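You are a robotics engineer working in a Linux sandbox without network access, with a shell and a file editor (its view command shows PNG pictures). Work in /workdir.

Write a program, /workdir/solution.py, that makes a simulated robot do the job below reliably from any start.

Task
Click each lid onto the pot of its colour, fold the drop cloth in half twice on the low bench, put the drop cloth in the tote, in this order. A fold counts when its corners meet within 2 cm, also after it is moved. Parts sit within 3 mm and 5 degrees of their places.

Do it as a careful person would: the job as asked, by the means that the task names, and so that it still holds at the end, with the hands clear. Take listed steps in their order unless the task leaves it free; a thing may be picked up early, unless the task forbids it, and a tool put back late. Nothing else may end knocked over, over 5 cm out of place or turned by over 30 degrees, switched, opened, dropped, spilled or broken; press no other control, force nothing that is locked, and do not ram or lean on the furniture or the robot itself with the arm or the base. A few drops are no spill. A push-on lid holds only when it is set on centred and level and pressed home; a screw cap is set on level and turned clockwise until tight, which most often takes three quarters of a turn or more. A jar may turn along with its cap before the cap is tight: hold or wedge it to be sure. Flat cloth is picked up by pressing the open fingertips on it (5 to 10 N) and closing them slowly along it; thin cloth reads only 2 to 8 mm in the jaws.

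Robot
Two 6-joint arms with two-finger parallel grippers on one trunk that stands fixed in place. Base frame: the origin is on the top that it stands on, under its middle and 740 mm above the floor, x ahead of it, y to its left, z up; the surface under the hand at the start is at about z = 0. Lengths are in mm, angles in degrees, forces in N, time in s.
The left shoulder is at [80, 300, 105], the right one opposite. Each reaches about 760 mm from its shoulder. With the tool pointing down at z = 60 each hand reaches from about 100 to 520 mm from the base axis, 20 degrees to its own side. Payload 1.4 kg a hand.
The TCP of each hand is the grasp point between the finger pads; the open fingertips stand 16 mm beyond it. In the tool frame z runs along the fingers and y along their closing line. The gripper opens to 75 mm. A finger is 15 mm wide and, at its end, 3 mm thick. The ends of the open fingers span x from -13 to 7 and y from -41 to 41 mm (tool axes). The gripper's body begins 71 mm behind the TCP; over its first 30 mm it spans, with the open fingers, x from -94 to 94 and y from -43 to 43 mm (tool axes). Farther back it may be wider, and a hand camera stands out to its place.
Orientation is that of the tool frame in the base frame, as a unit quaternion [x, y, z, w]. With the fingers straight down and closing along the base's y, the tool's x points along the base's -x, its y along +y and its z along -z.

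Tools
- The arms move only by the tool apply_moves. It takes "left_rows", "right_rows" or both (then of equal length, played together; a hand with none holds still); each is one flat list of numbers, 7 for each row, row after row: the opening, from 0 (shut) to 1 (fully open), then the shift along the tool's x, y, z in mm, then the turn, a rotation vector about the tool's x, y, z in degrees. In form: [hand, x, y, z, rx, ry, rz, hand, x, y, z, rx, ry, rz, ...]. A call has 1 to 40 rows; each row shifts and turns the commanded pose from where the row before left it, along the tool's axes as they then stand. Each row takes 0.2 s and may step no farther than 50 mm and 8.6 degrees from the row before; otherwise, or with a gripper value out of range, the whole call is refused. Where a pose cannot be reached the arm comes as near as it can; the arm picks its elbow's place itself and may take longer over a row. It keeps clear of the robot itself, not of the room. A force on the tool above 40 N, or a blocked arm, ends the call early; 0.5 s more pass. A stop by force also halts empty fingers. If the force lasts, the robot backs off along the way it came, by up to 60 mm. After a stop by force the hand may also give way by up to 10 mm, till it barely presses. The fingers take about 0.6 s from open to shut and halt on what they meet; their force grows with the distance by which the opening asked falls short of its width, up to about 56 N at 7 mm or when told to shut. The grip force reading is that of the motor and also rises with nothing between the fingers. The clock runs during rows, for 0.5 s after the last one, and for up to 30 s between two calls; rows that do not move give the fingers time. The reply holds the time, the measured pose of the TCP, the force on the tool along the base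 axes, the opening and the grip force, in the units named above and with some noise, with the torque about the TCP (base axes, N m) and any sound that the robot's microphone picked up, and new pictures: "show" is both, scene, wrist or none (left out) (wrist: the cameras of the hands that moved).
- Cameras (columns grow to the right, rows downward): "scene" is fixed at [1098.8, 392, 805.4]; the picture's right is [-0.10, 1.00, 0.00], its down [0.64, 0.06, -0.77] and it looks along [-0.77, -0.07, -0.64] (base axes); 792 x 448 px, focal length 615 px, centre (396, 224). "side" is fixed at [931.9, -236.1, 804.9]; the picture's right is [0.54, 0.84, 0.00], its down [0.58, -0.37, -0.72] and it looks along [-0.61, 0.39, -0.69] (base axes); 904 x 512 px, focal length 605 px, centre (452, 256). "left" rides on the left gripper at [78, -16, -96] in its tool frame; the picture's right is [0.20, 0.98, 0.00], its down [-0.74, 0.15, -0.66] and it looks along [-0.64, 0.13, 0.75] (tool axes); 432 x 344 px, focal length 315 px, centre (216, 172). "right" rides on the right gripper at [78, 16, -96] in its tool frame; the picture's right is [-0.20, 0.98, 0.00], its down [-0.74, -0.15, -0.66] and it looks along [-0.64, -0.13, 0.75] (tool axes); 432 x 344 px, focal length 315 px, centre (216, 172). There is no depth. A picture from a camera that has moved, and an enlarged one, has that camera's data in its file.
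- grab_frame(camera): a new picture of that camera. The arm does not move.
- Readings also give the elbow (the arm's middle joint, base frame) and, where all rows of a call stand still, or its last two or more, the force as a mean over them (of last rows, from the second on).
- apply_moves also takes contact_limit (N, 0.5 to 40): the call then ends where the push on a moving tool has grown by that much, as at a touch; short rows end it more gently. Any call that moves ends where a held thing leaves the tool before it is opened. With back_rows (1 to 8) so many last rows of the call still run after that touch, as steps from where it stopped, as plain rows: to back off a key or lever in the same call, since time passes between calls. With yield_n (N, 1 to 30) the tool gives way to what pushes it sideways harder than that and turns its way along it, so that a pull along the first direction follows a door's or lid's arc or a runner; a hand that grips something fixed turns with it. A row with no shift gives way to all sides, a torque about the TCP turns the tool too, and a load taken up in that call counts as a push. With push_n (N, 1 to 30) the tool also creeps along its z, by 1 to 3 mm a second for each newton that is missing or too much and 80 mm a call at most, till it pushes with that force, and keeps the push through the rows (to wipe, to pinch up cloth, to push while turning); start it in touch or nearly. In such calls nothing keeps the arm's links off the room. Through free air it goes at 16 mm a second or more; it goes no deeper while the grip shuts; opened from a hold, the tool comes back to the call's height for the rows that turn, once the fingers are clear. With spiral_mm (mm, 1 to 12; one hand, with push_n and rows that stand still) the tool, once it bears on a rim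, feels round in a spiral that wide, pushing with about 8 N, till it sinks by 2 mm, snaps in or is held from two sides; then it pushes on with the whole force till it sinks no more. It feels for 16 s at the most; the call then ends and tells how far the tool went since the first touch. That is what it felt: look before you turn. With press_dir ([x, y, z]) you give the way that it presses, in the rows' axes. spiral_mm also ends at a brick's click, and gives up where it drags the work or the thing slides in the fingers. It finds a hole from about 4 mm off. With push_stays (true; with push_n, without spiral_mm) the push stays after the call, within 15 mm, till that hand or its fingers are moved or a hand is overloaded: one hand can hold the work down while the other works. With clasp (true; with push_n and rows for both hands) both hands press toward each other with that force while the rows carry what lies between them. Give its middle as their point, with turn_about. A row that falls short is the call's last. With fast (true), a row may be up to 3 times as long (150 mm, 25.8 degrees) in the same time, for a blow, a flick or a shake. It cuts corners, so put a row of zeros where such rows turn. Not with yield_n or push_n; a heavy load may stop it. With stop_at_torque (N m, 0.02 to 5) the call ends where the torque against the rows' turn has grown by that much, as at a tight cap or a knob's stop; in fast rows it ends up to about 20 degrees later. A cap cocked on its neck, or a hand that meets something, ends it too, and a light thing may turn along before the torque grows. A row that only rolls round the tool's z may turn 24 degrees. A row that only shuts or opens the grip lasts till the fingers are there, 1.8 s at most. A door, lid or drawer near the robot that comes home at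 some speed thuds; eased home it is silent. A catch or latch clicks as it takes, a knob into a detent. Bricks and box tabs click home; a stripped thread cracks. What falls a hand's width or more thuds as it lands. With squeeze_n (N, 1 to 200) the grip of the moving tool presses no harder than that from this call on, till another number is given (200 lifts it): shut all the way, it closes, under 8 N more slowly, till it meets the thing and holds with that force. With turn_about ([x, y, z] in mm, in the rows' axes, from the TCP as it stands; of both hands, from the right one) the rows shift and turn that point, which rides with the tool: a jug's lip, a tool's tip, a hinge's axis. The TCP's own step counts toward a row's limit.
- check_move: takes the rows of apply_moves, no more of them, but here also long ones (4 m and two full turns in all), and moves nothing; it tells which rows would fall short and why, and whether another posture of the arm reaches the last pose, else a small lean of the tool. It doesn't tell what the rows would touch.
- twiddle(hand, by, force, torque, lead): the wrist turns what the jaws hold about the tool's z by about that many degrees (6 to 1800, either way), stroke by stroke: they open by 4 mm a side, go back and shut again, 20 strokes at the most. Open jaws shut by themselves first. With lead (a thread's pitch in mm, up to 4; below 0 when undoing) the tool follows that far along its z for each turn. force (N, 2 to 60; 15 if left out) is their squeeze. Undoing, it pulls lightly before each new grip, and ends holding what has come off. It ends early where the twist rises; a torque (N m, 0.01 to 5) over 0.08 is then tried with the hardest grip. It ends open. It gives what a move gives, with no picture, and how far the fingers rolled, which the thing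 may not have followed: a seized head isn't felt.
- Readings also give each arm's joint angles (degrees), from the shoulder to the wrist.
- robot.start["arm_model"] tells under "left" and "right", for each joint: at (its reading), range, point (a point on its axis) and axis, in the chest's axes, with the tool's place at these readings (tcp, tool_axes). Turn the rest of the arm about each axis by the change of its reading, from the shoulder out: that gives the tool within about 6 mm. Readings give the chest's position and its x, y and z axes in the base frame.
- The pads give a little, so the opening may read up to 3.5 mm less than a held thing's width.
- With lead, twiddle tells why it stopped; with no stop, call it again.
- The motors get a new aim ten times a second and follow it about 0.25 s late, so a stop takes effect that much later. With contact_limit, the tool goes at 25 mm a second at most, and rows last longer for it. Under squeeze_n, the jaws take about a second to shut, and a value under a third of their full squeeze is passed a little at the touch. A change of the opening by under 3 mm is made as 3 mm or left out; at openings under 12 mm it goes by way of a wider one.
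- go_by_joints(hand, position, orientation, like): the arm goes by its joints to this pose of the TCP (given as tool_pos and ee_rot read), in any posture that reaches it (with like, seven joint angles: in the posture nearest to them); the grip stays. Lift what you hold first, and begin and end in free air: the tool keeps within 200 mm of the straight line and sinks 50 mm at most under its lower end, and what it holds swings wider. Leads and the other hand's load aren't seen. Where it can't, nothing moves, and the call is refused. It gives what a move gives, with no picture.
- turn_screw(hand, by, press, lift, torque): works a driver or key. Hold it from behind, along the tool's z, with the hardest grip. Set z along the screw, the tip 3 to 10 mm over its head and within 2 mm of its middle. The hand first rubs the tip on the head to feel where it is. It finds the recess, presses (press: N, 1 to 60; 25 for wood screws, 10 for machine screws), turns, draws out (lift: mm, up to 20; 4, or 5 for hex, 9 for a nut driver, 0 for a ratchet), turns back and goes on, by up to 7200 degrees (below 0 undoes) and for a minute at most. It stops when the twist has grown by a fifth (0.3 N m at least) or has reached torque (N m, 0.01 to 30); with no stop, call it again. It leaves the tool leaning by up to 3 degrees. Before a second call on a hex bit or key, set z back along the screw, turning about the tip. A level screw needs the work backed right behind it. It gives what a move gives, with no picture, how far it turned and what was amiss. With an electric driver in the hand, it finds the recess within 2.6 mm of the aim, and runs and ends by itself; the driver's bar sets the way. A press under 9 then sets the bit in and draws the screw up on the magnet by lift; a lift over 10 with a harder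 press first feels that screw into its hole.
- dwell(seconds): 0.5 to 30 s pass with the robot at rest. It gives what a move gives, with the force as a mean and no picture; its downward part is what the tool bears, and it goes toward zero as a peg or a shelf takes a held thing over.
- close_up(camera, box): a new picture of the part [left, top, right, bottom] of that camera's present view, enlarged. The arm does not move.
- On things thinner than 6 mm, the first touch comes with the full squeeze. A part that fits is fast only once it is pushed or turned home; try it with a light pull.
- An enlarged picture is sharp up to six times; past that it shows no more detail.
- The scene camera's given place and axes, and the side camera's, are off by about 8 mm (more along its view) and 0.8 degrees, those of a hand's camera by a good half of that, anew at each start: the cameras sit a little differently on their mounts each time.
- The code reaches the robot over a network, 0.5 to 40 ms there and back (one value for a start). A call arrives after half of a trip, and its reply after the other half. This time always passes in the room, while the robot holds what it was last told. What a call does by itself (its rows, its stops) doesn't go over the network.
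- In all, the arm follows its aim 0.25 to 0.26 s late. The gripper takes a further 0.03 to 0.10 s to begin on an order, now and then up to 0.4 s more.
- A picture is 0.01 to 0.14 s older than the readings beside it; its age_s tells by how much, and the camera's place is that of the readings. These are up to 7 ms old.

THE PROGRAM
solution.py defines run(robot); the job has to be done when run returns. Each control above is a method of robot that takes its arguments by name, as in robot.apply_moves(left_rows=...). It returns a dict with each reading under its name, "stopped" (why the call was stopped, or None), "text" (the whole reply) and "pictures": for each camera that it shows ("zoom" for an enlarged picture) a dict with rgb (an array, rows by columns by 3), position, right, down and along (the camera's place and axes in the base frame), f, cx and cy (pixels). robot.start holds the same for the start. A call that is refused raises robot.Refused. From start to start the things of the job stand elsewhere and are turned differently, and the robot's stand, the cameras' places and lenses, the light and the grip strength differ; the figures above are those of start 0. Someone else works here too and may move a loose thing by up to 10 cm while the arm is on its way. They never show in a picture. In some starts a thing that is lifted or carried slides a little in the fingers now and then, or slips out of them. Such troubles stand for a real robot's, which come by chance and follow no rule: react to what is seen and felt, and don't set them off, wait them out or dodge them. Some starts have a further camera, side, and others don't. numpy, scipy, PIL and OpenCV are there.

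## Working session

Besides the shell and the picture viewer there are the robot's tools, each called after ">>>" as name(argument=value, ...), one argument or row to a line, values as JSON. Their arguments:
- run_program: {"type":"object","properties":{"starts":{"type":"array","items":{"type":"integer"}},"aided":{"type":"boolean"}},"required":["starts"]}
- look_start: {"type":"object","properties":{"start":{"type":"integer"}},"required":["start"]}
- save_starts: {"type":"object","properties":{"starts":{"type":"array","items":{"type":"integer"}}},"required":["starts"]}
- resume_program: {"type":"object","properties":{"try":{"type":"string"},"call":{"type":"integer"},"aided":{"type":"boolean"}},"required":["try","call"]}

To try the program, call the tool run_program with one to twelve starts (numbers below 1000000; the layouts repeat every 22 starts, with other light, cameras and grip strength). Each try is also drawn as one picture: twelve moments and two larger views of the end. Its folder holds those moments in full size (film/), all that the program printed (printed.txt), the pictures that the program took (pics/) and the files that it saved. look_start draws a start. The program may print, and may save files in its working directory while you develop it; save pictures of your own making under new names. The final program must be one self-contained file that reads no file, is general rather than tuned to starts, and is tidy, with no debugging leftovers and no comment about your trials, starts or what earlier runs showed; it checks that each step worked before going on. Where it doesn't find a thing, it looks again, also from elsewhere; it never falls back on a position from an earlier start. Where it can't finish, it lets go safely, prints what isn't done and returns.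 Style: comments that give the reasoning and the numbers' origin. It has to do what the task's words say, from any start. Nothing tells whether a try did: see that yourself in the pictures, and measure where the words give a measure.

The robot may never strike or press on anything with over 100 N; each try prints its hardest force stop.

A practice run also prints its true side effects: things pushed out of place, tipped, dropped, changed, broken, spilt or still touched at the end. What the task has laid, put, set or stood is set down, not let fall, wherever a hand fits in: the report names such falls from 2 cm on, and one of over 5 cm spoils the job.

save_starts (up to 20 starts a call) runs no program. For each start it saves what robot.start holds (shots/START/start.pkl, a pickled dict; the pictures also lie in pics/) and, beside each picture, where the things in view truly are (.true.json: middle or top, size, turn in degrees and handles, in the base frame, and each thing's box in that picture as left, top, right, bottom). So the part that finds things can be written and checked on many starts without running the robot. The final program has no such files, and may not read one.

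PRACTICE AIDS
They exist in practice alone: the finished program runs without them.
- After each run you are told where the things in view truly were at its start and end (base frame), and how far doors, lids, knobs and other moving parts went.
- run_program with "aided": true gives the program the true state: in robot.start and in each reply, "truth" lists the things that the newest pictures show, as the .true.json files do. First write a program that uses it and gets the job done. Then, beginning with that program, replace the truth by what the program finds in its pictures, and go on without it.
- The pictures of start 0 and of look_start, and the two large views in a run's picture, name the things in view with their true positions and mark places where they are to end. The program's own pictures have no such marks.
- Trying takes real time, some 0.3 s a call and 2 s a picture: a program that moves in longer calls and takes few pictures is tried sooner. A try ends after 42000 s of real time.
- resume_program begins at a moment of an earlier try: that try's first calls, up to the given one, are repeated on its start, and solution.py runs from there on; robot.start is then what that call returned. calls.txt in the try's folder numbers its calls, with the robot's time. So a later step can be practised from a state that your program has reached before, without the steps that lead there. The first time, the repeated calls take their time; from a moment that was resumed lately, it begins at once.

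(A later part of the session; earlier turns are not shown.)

```bash
cd /workdir/dev && cat > /tmp/p.py <<'E'
import sys;sys.path.insert(0,'/workdir/dev')
from lay import *
cost=[None]
lib.note=lambda *a:cost.__setitem__(0,a)
for n in range(22):
    m=layout(n)
    try: m.plan_fold();r=cost[0][1:]
    except Trouble: r='X'
    print(n,np.array(LAY[n][0]),np.array(LAY[n][1]),int(LAY[n][2]),'gap %.0f'%(abs(LAY[n][0][1]-LAY[n][1][1])-205),r)
E
python3 /tmp/p.py
```

```text
0 [365. -35.   9.] [348. 734.   4.] 92 gap 564 (array([220., 160.,   0.]), np.float64(-14.999999999999998), 'cost', np.float64(39.62810621274724))
1 [ 465. -485.    9.] [486. 257.   4.] 76 gap 537 (array([240., -34.,   0.]), np.float64(29.999999999999996), 'cost', np.float64(14.99361267476218))
2 [ 465. -485.    9.] [467. 241.   4.] 88 gap 521 (array([230., -32.,   0.]), np.float64(25.0), 'cost', np.float64(20.16577703918574))
3 [ 365. -135.    9.] [373. 594.   4.] 106 gap 524 (array([210.,  70.,   0.]), np.float64(-20.0), 'cost', np.float64(33.558826163993075))
4 [ 415. -135.    9.] [398. 597.   4.] 105 gap 527 (array([250.,  61.,   0.]), np.float64(-14.999999999999998), 'cost', np.float64(25.662730939605552))
5 [ 465. -485.    9.] [507. 243.   4.] 88 gap 523 (array([240., -51.,   0.]), np.float64(29.999999999999996), 'cost', np.float64(18.92243549531146))
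6 [ 465. -485.    9.] [498. 195.   4.] 97 gap 475 (array([320., -25.,   0.]), np.float64(10.0), 'cost', np.float64(43.92052953516479))
7 [365. -85.   9.] [346. 700.   4.] 80 gap 580 (array([200., 128.,   0.]), np.float64(-20.0), 'cost', np.float64(30.0409794540331))
8 [ 465. -485.    9.] [492. 191.   4.] 97 gap 471 (array([320., -27.,   0.]), np.float64(10.0), 'cost', np.float64(46.39880374711884))
9 [365. -35.   9.] [365. 694.   4.] 95 gap 524 (array([220., 160.,   0.]), np.float64(-14.999999999999998), 'cost', np.float64(40.25310621274724))
10 [ 465. -485.    9.] [480. 238.   4.] 87 gap 518 (array([230., -34.,   0.]), np.float64(25.0), 'cost', np.float64(21.121682995907356))
11 [ 415. -135.    9.] [390. 640.   4.] 82 gap 570 (array([200., 122.,   0.]), np.float64(-29.999999999999996), 'cost', np.float64(19.541421951684885))
12 [ 415. -135.    9.] [399. 645.   4.] 72 gap 575 (array([220., 105.,   0.]), np.float64(-25.0), 'cost', np.float64(19.42896621304201))
13 [415. -85.   9.] [460. 671.   4.] 97 gap 551 (array([240., 133.,   0.]), np.float64(-20.0), 'cost', np.float64(26.724983028072085))
14 [ 465. -485.    9.] [470. 280.   4.] 91 gap 560 (array([250., -22.,   0.]), np.float64(29.999999999999996), 'cost', np.float64(9.19850942067762))
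15 [365. -35.   9.] [416. 680.   4.] 79 gap 510 (array([230., 152.,   0.]), np.float64(-10.0), 'cost', np.float64(40.076036324325614))
16 [ 415. -185.    9.] [407. 605.   4.] 104 gap 585 (array([210.,  70.,   0.]), np.float64(-29.999999999999996), 'cost', np.float64(14.602359647387367))
17 [365. -85.   9.] [380. 607.   4.] 80 gap 487 (array([240., 101.,   0.]), np.float64(-10.0), 'cost', np.float64(33.04530444227494))
18 [365. -85.   9.] [326. 707.   4.] 87 gap 587 (array([240., 101.,   0.]), np.float64(-10.0), 'cost', np.float64(30.545304442274944))
19 [ 365. -185.    9.] [400. 551.   4.] 109 gap 531 X
20 [ 465. -485.    9.] [460. 272.   4.] 88 gap 552 (array([250., -26.,   0.]), np.float64(29.999999999999996), 'cost', np.float64(10.593674669341933))
21 [365. -35.   9.] [347. 678.   4.] 86 gap 508 (array([230., 152.,   0.]), np.float64(-10.0), 'cost', np.float64(41.05911854905859))
```

```bash
cd /workdir && cat > /tmp/e4.py <<'E'
from sub import *
between('h_spread.py','def cheapest(','def outermost','''def cheapest(frames, rough, finer, finest):
    """The frame with the least sum of three costs. Each thins out the field for the next,
    dearer one; the last takes it a thousand at a time."""
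    total = rough(frames)
    frames, total = frames[np.isfinite(total)], total[np.isfinite(total)]
    total = total + finer(frames)
    order, least, best = np.argsort(total), np.inf, None
    for part in np.split(order, np.arange(1000, len(order), 1000)):
        if total[part[0]] + 4 >= least:
            break
        costs = total[part] + finest(frames[part])
        if costs.min() < least:
            least, best = costs.min(), frames[part[costs.argmin()]]
    if not best:
        raise Trouble("the arms find no room for the cloth")
    note('frame', best.origin, best.yaw / DEG, 'cost', least)
    return best


''')
E
PYTHONPATH=. python3 /tmp/e4.py && python3 build.py exp/util.py && cd dev && time python3 /tmp/p.py | sed 's/np.float64//g'
```

```text
0 [365. -35.   9.] [348. 734.   4.] 92 gap 564 (array([220., 160.,   0.]), (-14.999999999999998), 'cost', (39.62810621274724))
1 [ 465. -485.    9.] [486. 257.   4.] 76 gap 537 (array([240., -34.,   0.]), (29.999999999999996), 'cost', (14.99361267476218))
2 [ 465. -485.    9.] [467. 241.   4.] 88 gap 521 (array([230., -32.,   0.]), (25.0), 'cost', (20.16577703918574))
3 [ 365. -135.    9.] [373. 594.   4.] 106 gap 524 (array([210.,  70.,   0.]), (-20.0), 'cost', (33.558826163993075))
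4 [ 415. -135.    9.] [398. 597.   4.] 105 gap 527 (array([250.,  61.,   0.]), (-14.999999999999998), 'cost', (25.662730939605552))
5 [ 465. -485.    9.] [507. 243.   4.] 88 gap 523 (array([240., -51.,   0.]), (29.999999999999996), 'cost', (18.92243549531146))
6 [ 465. -485.    9.] [498. 195.   4.] 97 gap 475 (array([320., -25.,   0.]), (10.0), 'cost', (43.92052953516479))
7 [365. -85.   9.] [346. 700.   4.] 80 gap 580 (array([200., 128.,   0.]), (-20.0), 'cost', (30.0409794540331))
8 [ 465. -485.    9.] [492. 191.   4.] 97 gap 471 (array([320., -27.,   0.]), (10.0), 'cost', (46.39880374711884))
9 [365. -35.   9.] [365. 694.   4.] 95 gap 524 (array([220., 160.,   0.]), (-14.999999999999998), 'cost', (40.25310621274724))
10 [ 465. -485.    9.] [480. 238.   4.] 87 gap 518 (array([230., -34.,   0.]), (25.0), 'cost', (21.121682995907356))
11 [ 415. -135.    9.] [390. 640.   4.] 82 gap 570 (array([200., 122.,   0.]), (-29.999999999999996), 'cost', (19.541421951684885))
12 [ 415. -135.    9.] [399. 645.   4.] 72 gap 575 (array([220., 105.,   0.]), (-25.0), 'cost', (19.42896621304201))
13 [415. -85.   9.] [460. 671.   4.] 97 gap 551 (array([240., 133.,   0.]), (-20.0), 'cost', (26.724983028072085))
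14 [ 465. -485.    9.] [470. 280.   4.] 91 gap 560 (array([250., -22.,   0.]), (29.999999999999996), 'cost', (9.19850942067762))
15 [365. -35.   9.] [416. 680.   4.] 79 gap 510 (array([230., 152.,   0.]), (-10.0), 'cost', (40.076036324325614))
16 [ 415. -185.    9.] [407. 605.   4.] 104 gap 585 (array([210.,  70.,   0.]), (-29.999999999999996), 'cost', (14.602359647387367))
17 [365. -85.   9.] [380. 607.   4.] 80 gap 487 (array([240., 101.,   0.]), (-10.0), 'cost', (33.04530444227494))
18 [365. -85.   9.] [326. 707.   4.] 87 gap 587 (array([240., 101.,   0.]), (-10.0), 'cost', (30.545304442274944))
19 [ 365. -185.    9.] [400. 551.   4.] 109 gap 531 X
20 [ 465. -485.    9.] [460. 272.   4.] 88 gap 552 (array([250., -26.,   0.]), (29.999999999999996), 'cost', (10.593674669341933))
21 [365. -35.   9.] [347. 678.   4.] 86 gap 508 (array([230., 152.,   0.]), (-10.0), 'cost', (41.05911854905859))
real	0m45.576s
user	0m44.381s
sys	0m1.392s
```

```bash
cd /workdir/dev && cat > /tmp/p2.py <<'E'
import sys;sys.path.insert(0,'/workdir/dev')
from lay import *
lib.note=lambda *a:None
m=layout(19)
def ch(frames,a,b,c):
    t=a(frames);frames=frames[np.isfinite(t)];t=t[np.isfinite(t)];print(len(t))
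    t=t+b(frames);o=np.argsort(t)[:np.isfinite(t).sum()];print(len(o));f=frames[o]
    side=m.side_of(f)
    parts=[m.strain_at_corner(arm,f,WIDTH,nip(1,f.side),both_ways=True,fence=m.fence(arm,f,SHORT)) for arm in m.arms]+[m.strain_at_corner(arm,side,HALF_LONG,nip(2,-side.side)) for arm in m.arms]
    for k in range(min(40,len(o))): print(f.origin[k],round(f.yaw[k]/DEG),round(t[o[k]]),np.array([p[k] for p in parts]))
lib.cheapest=ch
m.plan_fold()
E
python3 /tmp/p2.py
```

```text
645
0
```

```bash
cd /workdir && cat > /tmp/e5.py <<'E'
from sub import *
sub('f_hands.py','''    def room(self, points):
        """How far these places lie from all that stands on the bench, and from its front edge."""''','''    def room(self, points, overhang=0.0):
        """How far these places lie from all that stands on the bench, and from its front edge."""''')
sub('f_hands.py','''self.from_tote(points), self.from_front(points), points[..., 0] + 60, norm(points) - 60]''','''self.from_tote(points), self.from_front(points) + overhang, points[..., 0] + 60,
                norm(points) - 60]''')
sub('i_fold.py','''            rooms = [np.min([self.room(f(ahead, across)) for across in np.linspace(0, WIDTH, 4)], 0)
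                     for ahead in (DRAG_WAY[0][0], -10, LENGTH / 4, LENGTH / 2)]
''','''            # No finger comes to the fold's near end, so that may lie right at the bench's edge.
            rooms = [np.min([self.room(f(ahead, share * WIDTH), 45 * share) for share in np.linspace(0, 1, 4)], 0)
                     for ahead in (DRAG_WAY[0][0], -10, LENGTH / 4, LENGTH / 2)]
''')
sub('h_spread.py','''    order, least, best = np.argsort(total), np.inf, None
    for part in np.split(order, np.arange(1000, len(order), 1000)):
        if total[part[0]] + 4 >= least:''','''    order, least, best = np.argsort(total), np.inf, None
    for first in range(0, len(order), 1000):
        part = order[first:first + 1000]
        if total[part[0]] + 4 >= least:''')
E
PYTHONPATH=. python3 /tmp/e5.py && python3 build.py exp/util.py && cd dev && time python3 /tmp/p.py | sed 's/np.float64//g'
```

```text
0 [365. -35.   9.] [348. 734.   4.] 92 gap 564 (array([240., 180.,   0.]), (-14.999999999999998), 'cost', (36.579231431122565))
1 [ 465. -485.    9.] [486. 257.   4.] 76 gap 537 (array([240., -34.,   0.]), (29.999999999999996), 'cost', (14.99361267476218))
2 [ 465. -485.    9.] [467. 241.   4.] 88 gap 521 (array([230., -32.,   0.]), (25.0), 'cost', (20.16577703918574))
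3 [ 365. -135.    9.] [373. 594.   4.] 106 gap 524 (array([250.,  70.,   0.]), (-20.0), 'cost', (26.483661122965906))
4 [ 415. -135.    9.] [398. 597.   4.] 105 gap 527 (array([250.,  91.,   0.]), (-25.0), 'cost', (25.566537254016076))
5 [ 465. -485.    9.] [507. 243.   4.] 88 gap 523 (array([240., -51.,   0.]), (29.999999999999996), 'cost', (18.92243549531146))
6 [ 465. -485.    9.] [498. 195.   4.] 97 gap 475 (array([320., -25.,   0.]), (10.0), 'cost', (43.92052953516479))
7 [365. -85.   9.] [346. 700.   4.] 80 gap 580 (array([240., 118.,   0.]), (-14.999999999999998), 'cost', (26.973367643032216))
8 [ 465. -485.    9.] [492. 191.   4.] 97 gap 471 (array([320., -27.,   0.]), (10.0), 'cost', (46.39880374711884))
9 [365. -35.   9.] [365. 694.   4.] 95 gap 524 (array([250., 170.,   0.]), (-14.999999999999998), 'cost', (38.33783598518617))
10 [ 465. -485.    9.] [480. 238.   4.] 87 gap 518 (array([230., -34.,   0.]), (25.0), 'cost', (21.121682995907356))
11 [ 415. -135.    9.] [390. 640.   4.] 82 gap 570 (array([240., 102.,   0.]), (-25.0), 'cost', (18.312455707217552))
12 [ 415. -135.    9.] [399. 645.   4.] 72 gap 575 (array([240., 105.,   0.]), (-25.0), 'cost', (18.08767139133997))
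13 [415. -85.   9.] [460. 671.   4.] 97 gap 551 (array([250., 133.,   0.]), (-20.0), 'cost', (26.600539366368743))
14 [ 465. -485.    9.] [470. 280.   4.] 91 gap 560 (array([250., -22.,   0.]), (29.999999999999996), 'cost', (9.19850942067762))
15 [365. -35.   9.] [416. 680.   4.] 79 gap 510 (array([240., 172.,   0.]), (-14.999999999999998), 'cost', (38.69255494730092))
16 [ 415. -185.    9.] [407. 605.   4.] 104 gap 585 (array([220.,  90.,   0.]), (-35.0), 'cost', (12.095123439715492))
17 [365. -85.   9.] [380. 607.   4.] 80 gap 487 (array([240., 101.,   0.]), (-10.0), 'cost', (32.64954435497942))
18 [365. -85.   9.] [326. 707.   4.] 87 gap 587 (array([240., 131.,   0.]), (-20.0), 'cost', (27.15437687153623))
19 [ 365. -185.    9.] [400. 551.   4.] 109 gap 531 (array([240.,  33.,   0.]), (-25.0), 'cost', (27.767838483391266))
20 [ 465. -485.    9.] [460. 272.   4.] 88 gap 552 (array([250., -26.,   0.]), (29.999999999999996), 'cost', (10.593674669341933))
21 [365. -35.   9.] [347. 678.   4.] 86 gap 508 (array([220., 162.,   0.]), (-14.999999999999998), 'cost', (40.32113055801359))
real	0m53.752s
user	0m52.231s
sys	0m1.716s
```

```bash
cd /workdir/dev && python3 pl10.py >/dev/null 2>&1; python3 pl11.py 2>&1 | cut -c1-210; cd ..; sh cl.sh 1150; (while true; do echo $(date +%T) $(free -m | awk '/Mem/{print $3,$7}') $(uptime | sed 's/.*average//'); sleep 60; done > /tmp/mem.log 2>&1 &)
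```

```text
[0.] 0 [529. 309.] yaw -180 69 tilt [ 6.  6. 12. 24. 36. 48.] clear [61. 31. 13. 36. 24.  8.] end [118.  78.] V,M [ -98.   24.  -44. -132.] z [31. 36. 72. 55. 35. 25.]
[13.] 1 [466.  67.] yaw -180 57 tilt [18. 18.  0.  6. 24. 36.] clear [22. 23. 17. 31. 16.  5.] end [118.  80.] V,M [ -92. -101. -107.   63.] z [33. 60. 74. 52. 36. 26.]
[13.] 2 [464.  49.] yaw -170 57 tilt [ 0.  6.  6.  0. 24. 30.] clear [39. 28. 19. 27. 18.  5.] end [118.  80.] V,M [-104.  -86. -108.   79.] z [34. 68. 74. 52. 36. 26.]
[2.] 3 [550. 173.] yaw -180 69 tilt [12.  6.  6.  6. 18. 30.] clear [62. 29. 15. 35. 23.  6.] end [118.  78.] V,M [-102.   45.  -64. -116.] z [33. 58. 72. 55. 35. 25.]
[2.] 4 [557. 168.] yaw -180 69 tilt [12.  6.  6. 12. 24. 36.] clear [52. 28. 15. 34. 25.  8.] end [118.  78.] V,M [-102.   47.  -66. -114.] z [25. 31. 72. 55. 35. 25.]
[13.] 5 [466.  50.] yaw -175 57 tilt [12.  6.  6.  0. 24. 36.] clear [36. 28. 17. 28. 14.  8.] end [118.  80.] V,M [-108.  -81. -108.   84.] z [35. 76. 74. 52. 36. 26.]
[inf] [11.] 6 [480.  33.] yaw 165 57 tilt [12. 12.  6.  0. 24. 36.] clear [ 6. 18. 17. 20.  9.  8.] end [118.  80.] V,M [-124.  -56. -106.  108.] z [34. 82. 74. 52. 36. 26.]
[1.] 7 [529. 247.] yaw -180 69 tilt [ 6.  0.  6. 18. 30. 42.] clear [61. 26. 14. 32. 27.  8.] end [118.  78.] V,M [ -91.    3.  -24. -147.] z [31. 37. 72. 55. 35. 25.]
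[inf] [12.] 8 [480.  31.] yaw 160 57 tilt [12. 12.  6.  0. 24. 36.] clear [ 4. 18. 17. 19.  8.  8.] end [118.  80.] V,M [-123.  -57. -106.  107.] z [34. 82. 74. 52. 36. 26.]
[1.] 9 [539. 299.] yaw -180 69 tilt [12.  6. 12. 18. 36. 48.] clear [61. 33. 13. 38. 29.  9.] end [118.  78.] V,M [ -99.   31.  -51. -127.] z [32. 45. 72. 55. 35. 25.]
[14.] 10 [464.  48.] yaw -170 57 tilt [ 6.  6.  0.  0. 24. 36.] clear [36. 27. 19. 27. 16.  8.] end [118.  80.] V,M [-106.  -84. -108.   81.] z [35. 70. 74. 52. 36. 26.]
[2.] 11 [547. 180.] yaw -180 69 tilt [12.  0.  6. 12. 30. 42.] clear [52. 28. 14. 35. 18.  9.] end [118.  78.] V,M [ -95.   13.  -33. -141.] z [25. 30. 72. 55. 35. 24.]
[2.] 12 [547. 182.] yaw -180 69 tilt [12.  0.  6. 18. 30. 42.] clear [52. 25. 14. 31. 28.  7.] end [118.  78.] V,M [ -90.   -1.  -18. -150.] z [25. 31. 72. 55. 35. 25.]
[1.] 13 [550. 237.] yaw -180 69 tilt [12. 12. 18. 30. 42. 54.] clear [53. 27. 11. 35. 24. 10.] end [118.  78.] V,M [-102.   47.  -66. -114.] z [25. 30. 72. 55. 35. 25.]
[11.] 14 [476.  79.] yaw -175 57 tilt [ 0. 18.  0.  0. 24. 24.] clear [38. 27. 16. 29. 16.  2.] end [118.  80.] V,M [-103.  -87. -108.   78.] z [34. 60. 74. 52. 36. 26.]
[0.] 15 [529. 302.] yaw -180 69 tilt [ 6.  6. 12. 24. 36. 48.] clear [61. 29. 13. 35. 23.  9.] end [118.  78.] V,M [ -97.   20.  -40. -135.] z [31. 36. 72. 55. 35. 25.]
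[2.] 16 [536. 113.] yaw -180 69 tilt [12.  6.  6. 12. 24. 42.] clear [53. 27. 15. 34. 26. 10.] end [118.  78.] V,M [-102.   48.  -67. -113.] z [25. 30. 72. 55. 35. 25.]
[0.] 17 [517. 255.] yaw -180 69 tilt [ 6.  0.  6. 12. 24. 36.] clear [54. 27. 14. 34. 28.  7.] end [118.  78.] V,M [ -95.   15.  -36. -139.] z [25. 31. 72. 55. 35. 25.]
[1.] 18 [540. 235.] yaw -180 69 tilt [12.  0.  6. 18. 30. 42.] clear [62. 27. 14. 34. 26.  9.] end [118.  78.] V,M [ -93.    9.  -29. -143.] z [32. 49. 72. 55. 35. 25.]
[2.] 19 [547. 110.] yaw -180 69 tilt [18.  6.  6.  6. 12. 30.] clear [62. 26. 15. 33. 19.  6.] end [118.  78.] V,M [-103.   53.  -71. -109.] z [33. 59. 72. 55. 35. 25.]
[12.] 20 [476.  75.] yaw -175 57 tilt [ 0.  0.  0.  0. 24. 30.] clear [39. 30. 19. 28. 17.  6.] end [118.  80.] V,M [ -98.  -93. -108.   71.] z [34. 60. 74. 52. 36. 26.]
[0.] 21 [509. 291.] yaw -180 69 tilt [ 6.  0.  6. 18. 30. 42.] clear [54. 29. 15. 35. 26.  9.] end [118.  78.] V,M [ -97.   20.  -40. -135.] z [25. 30. 72. 55. 35. 25.]
```

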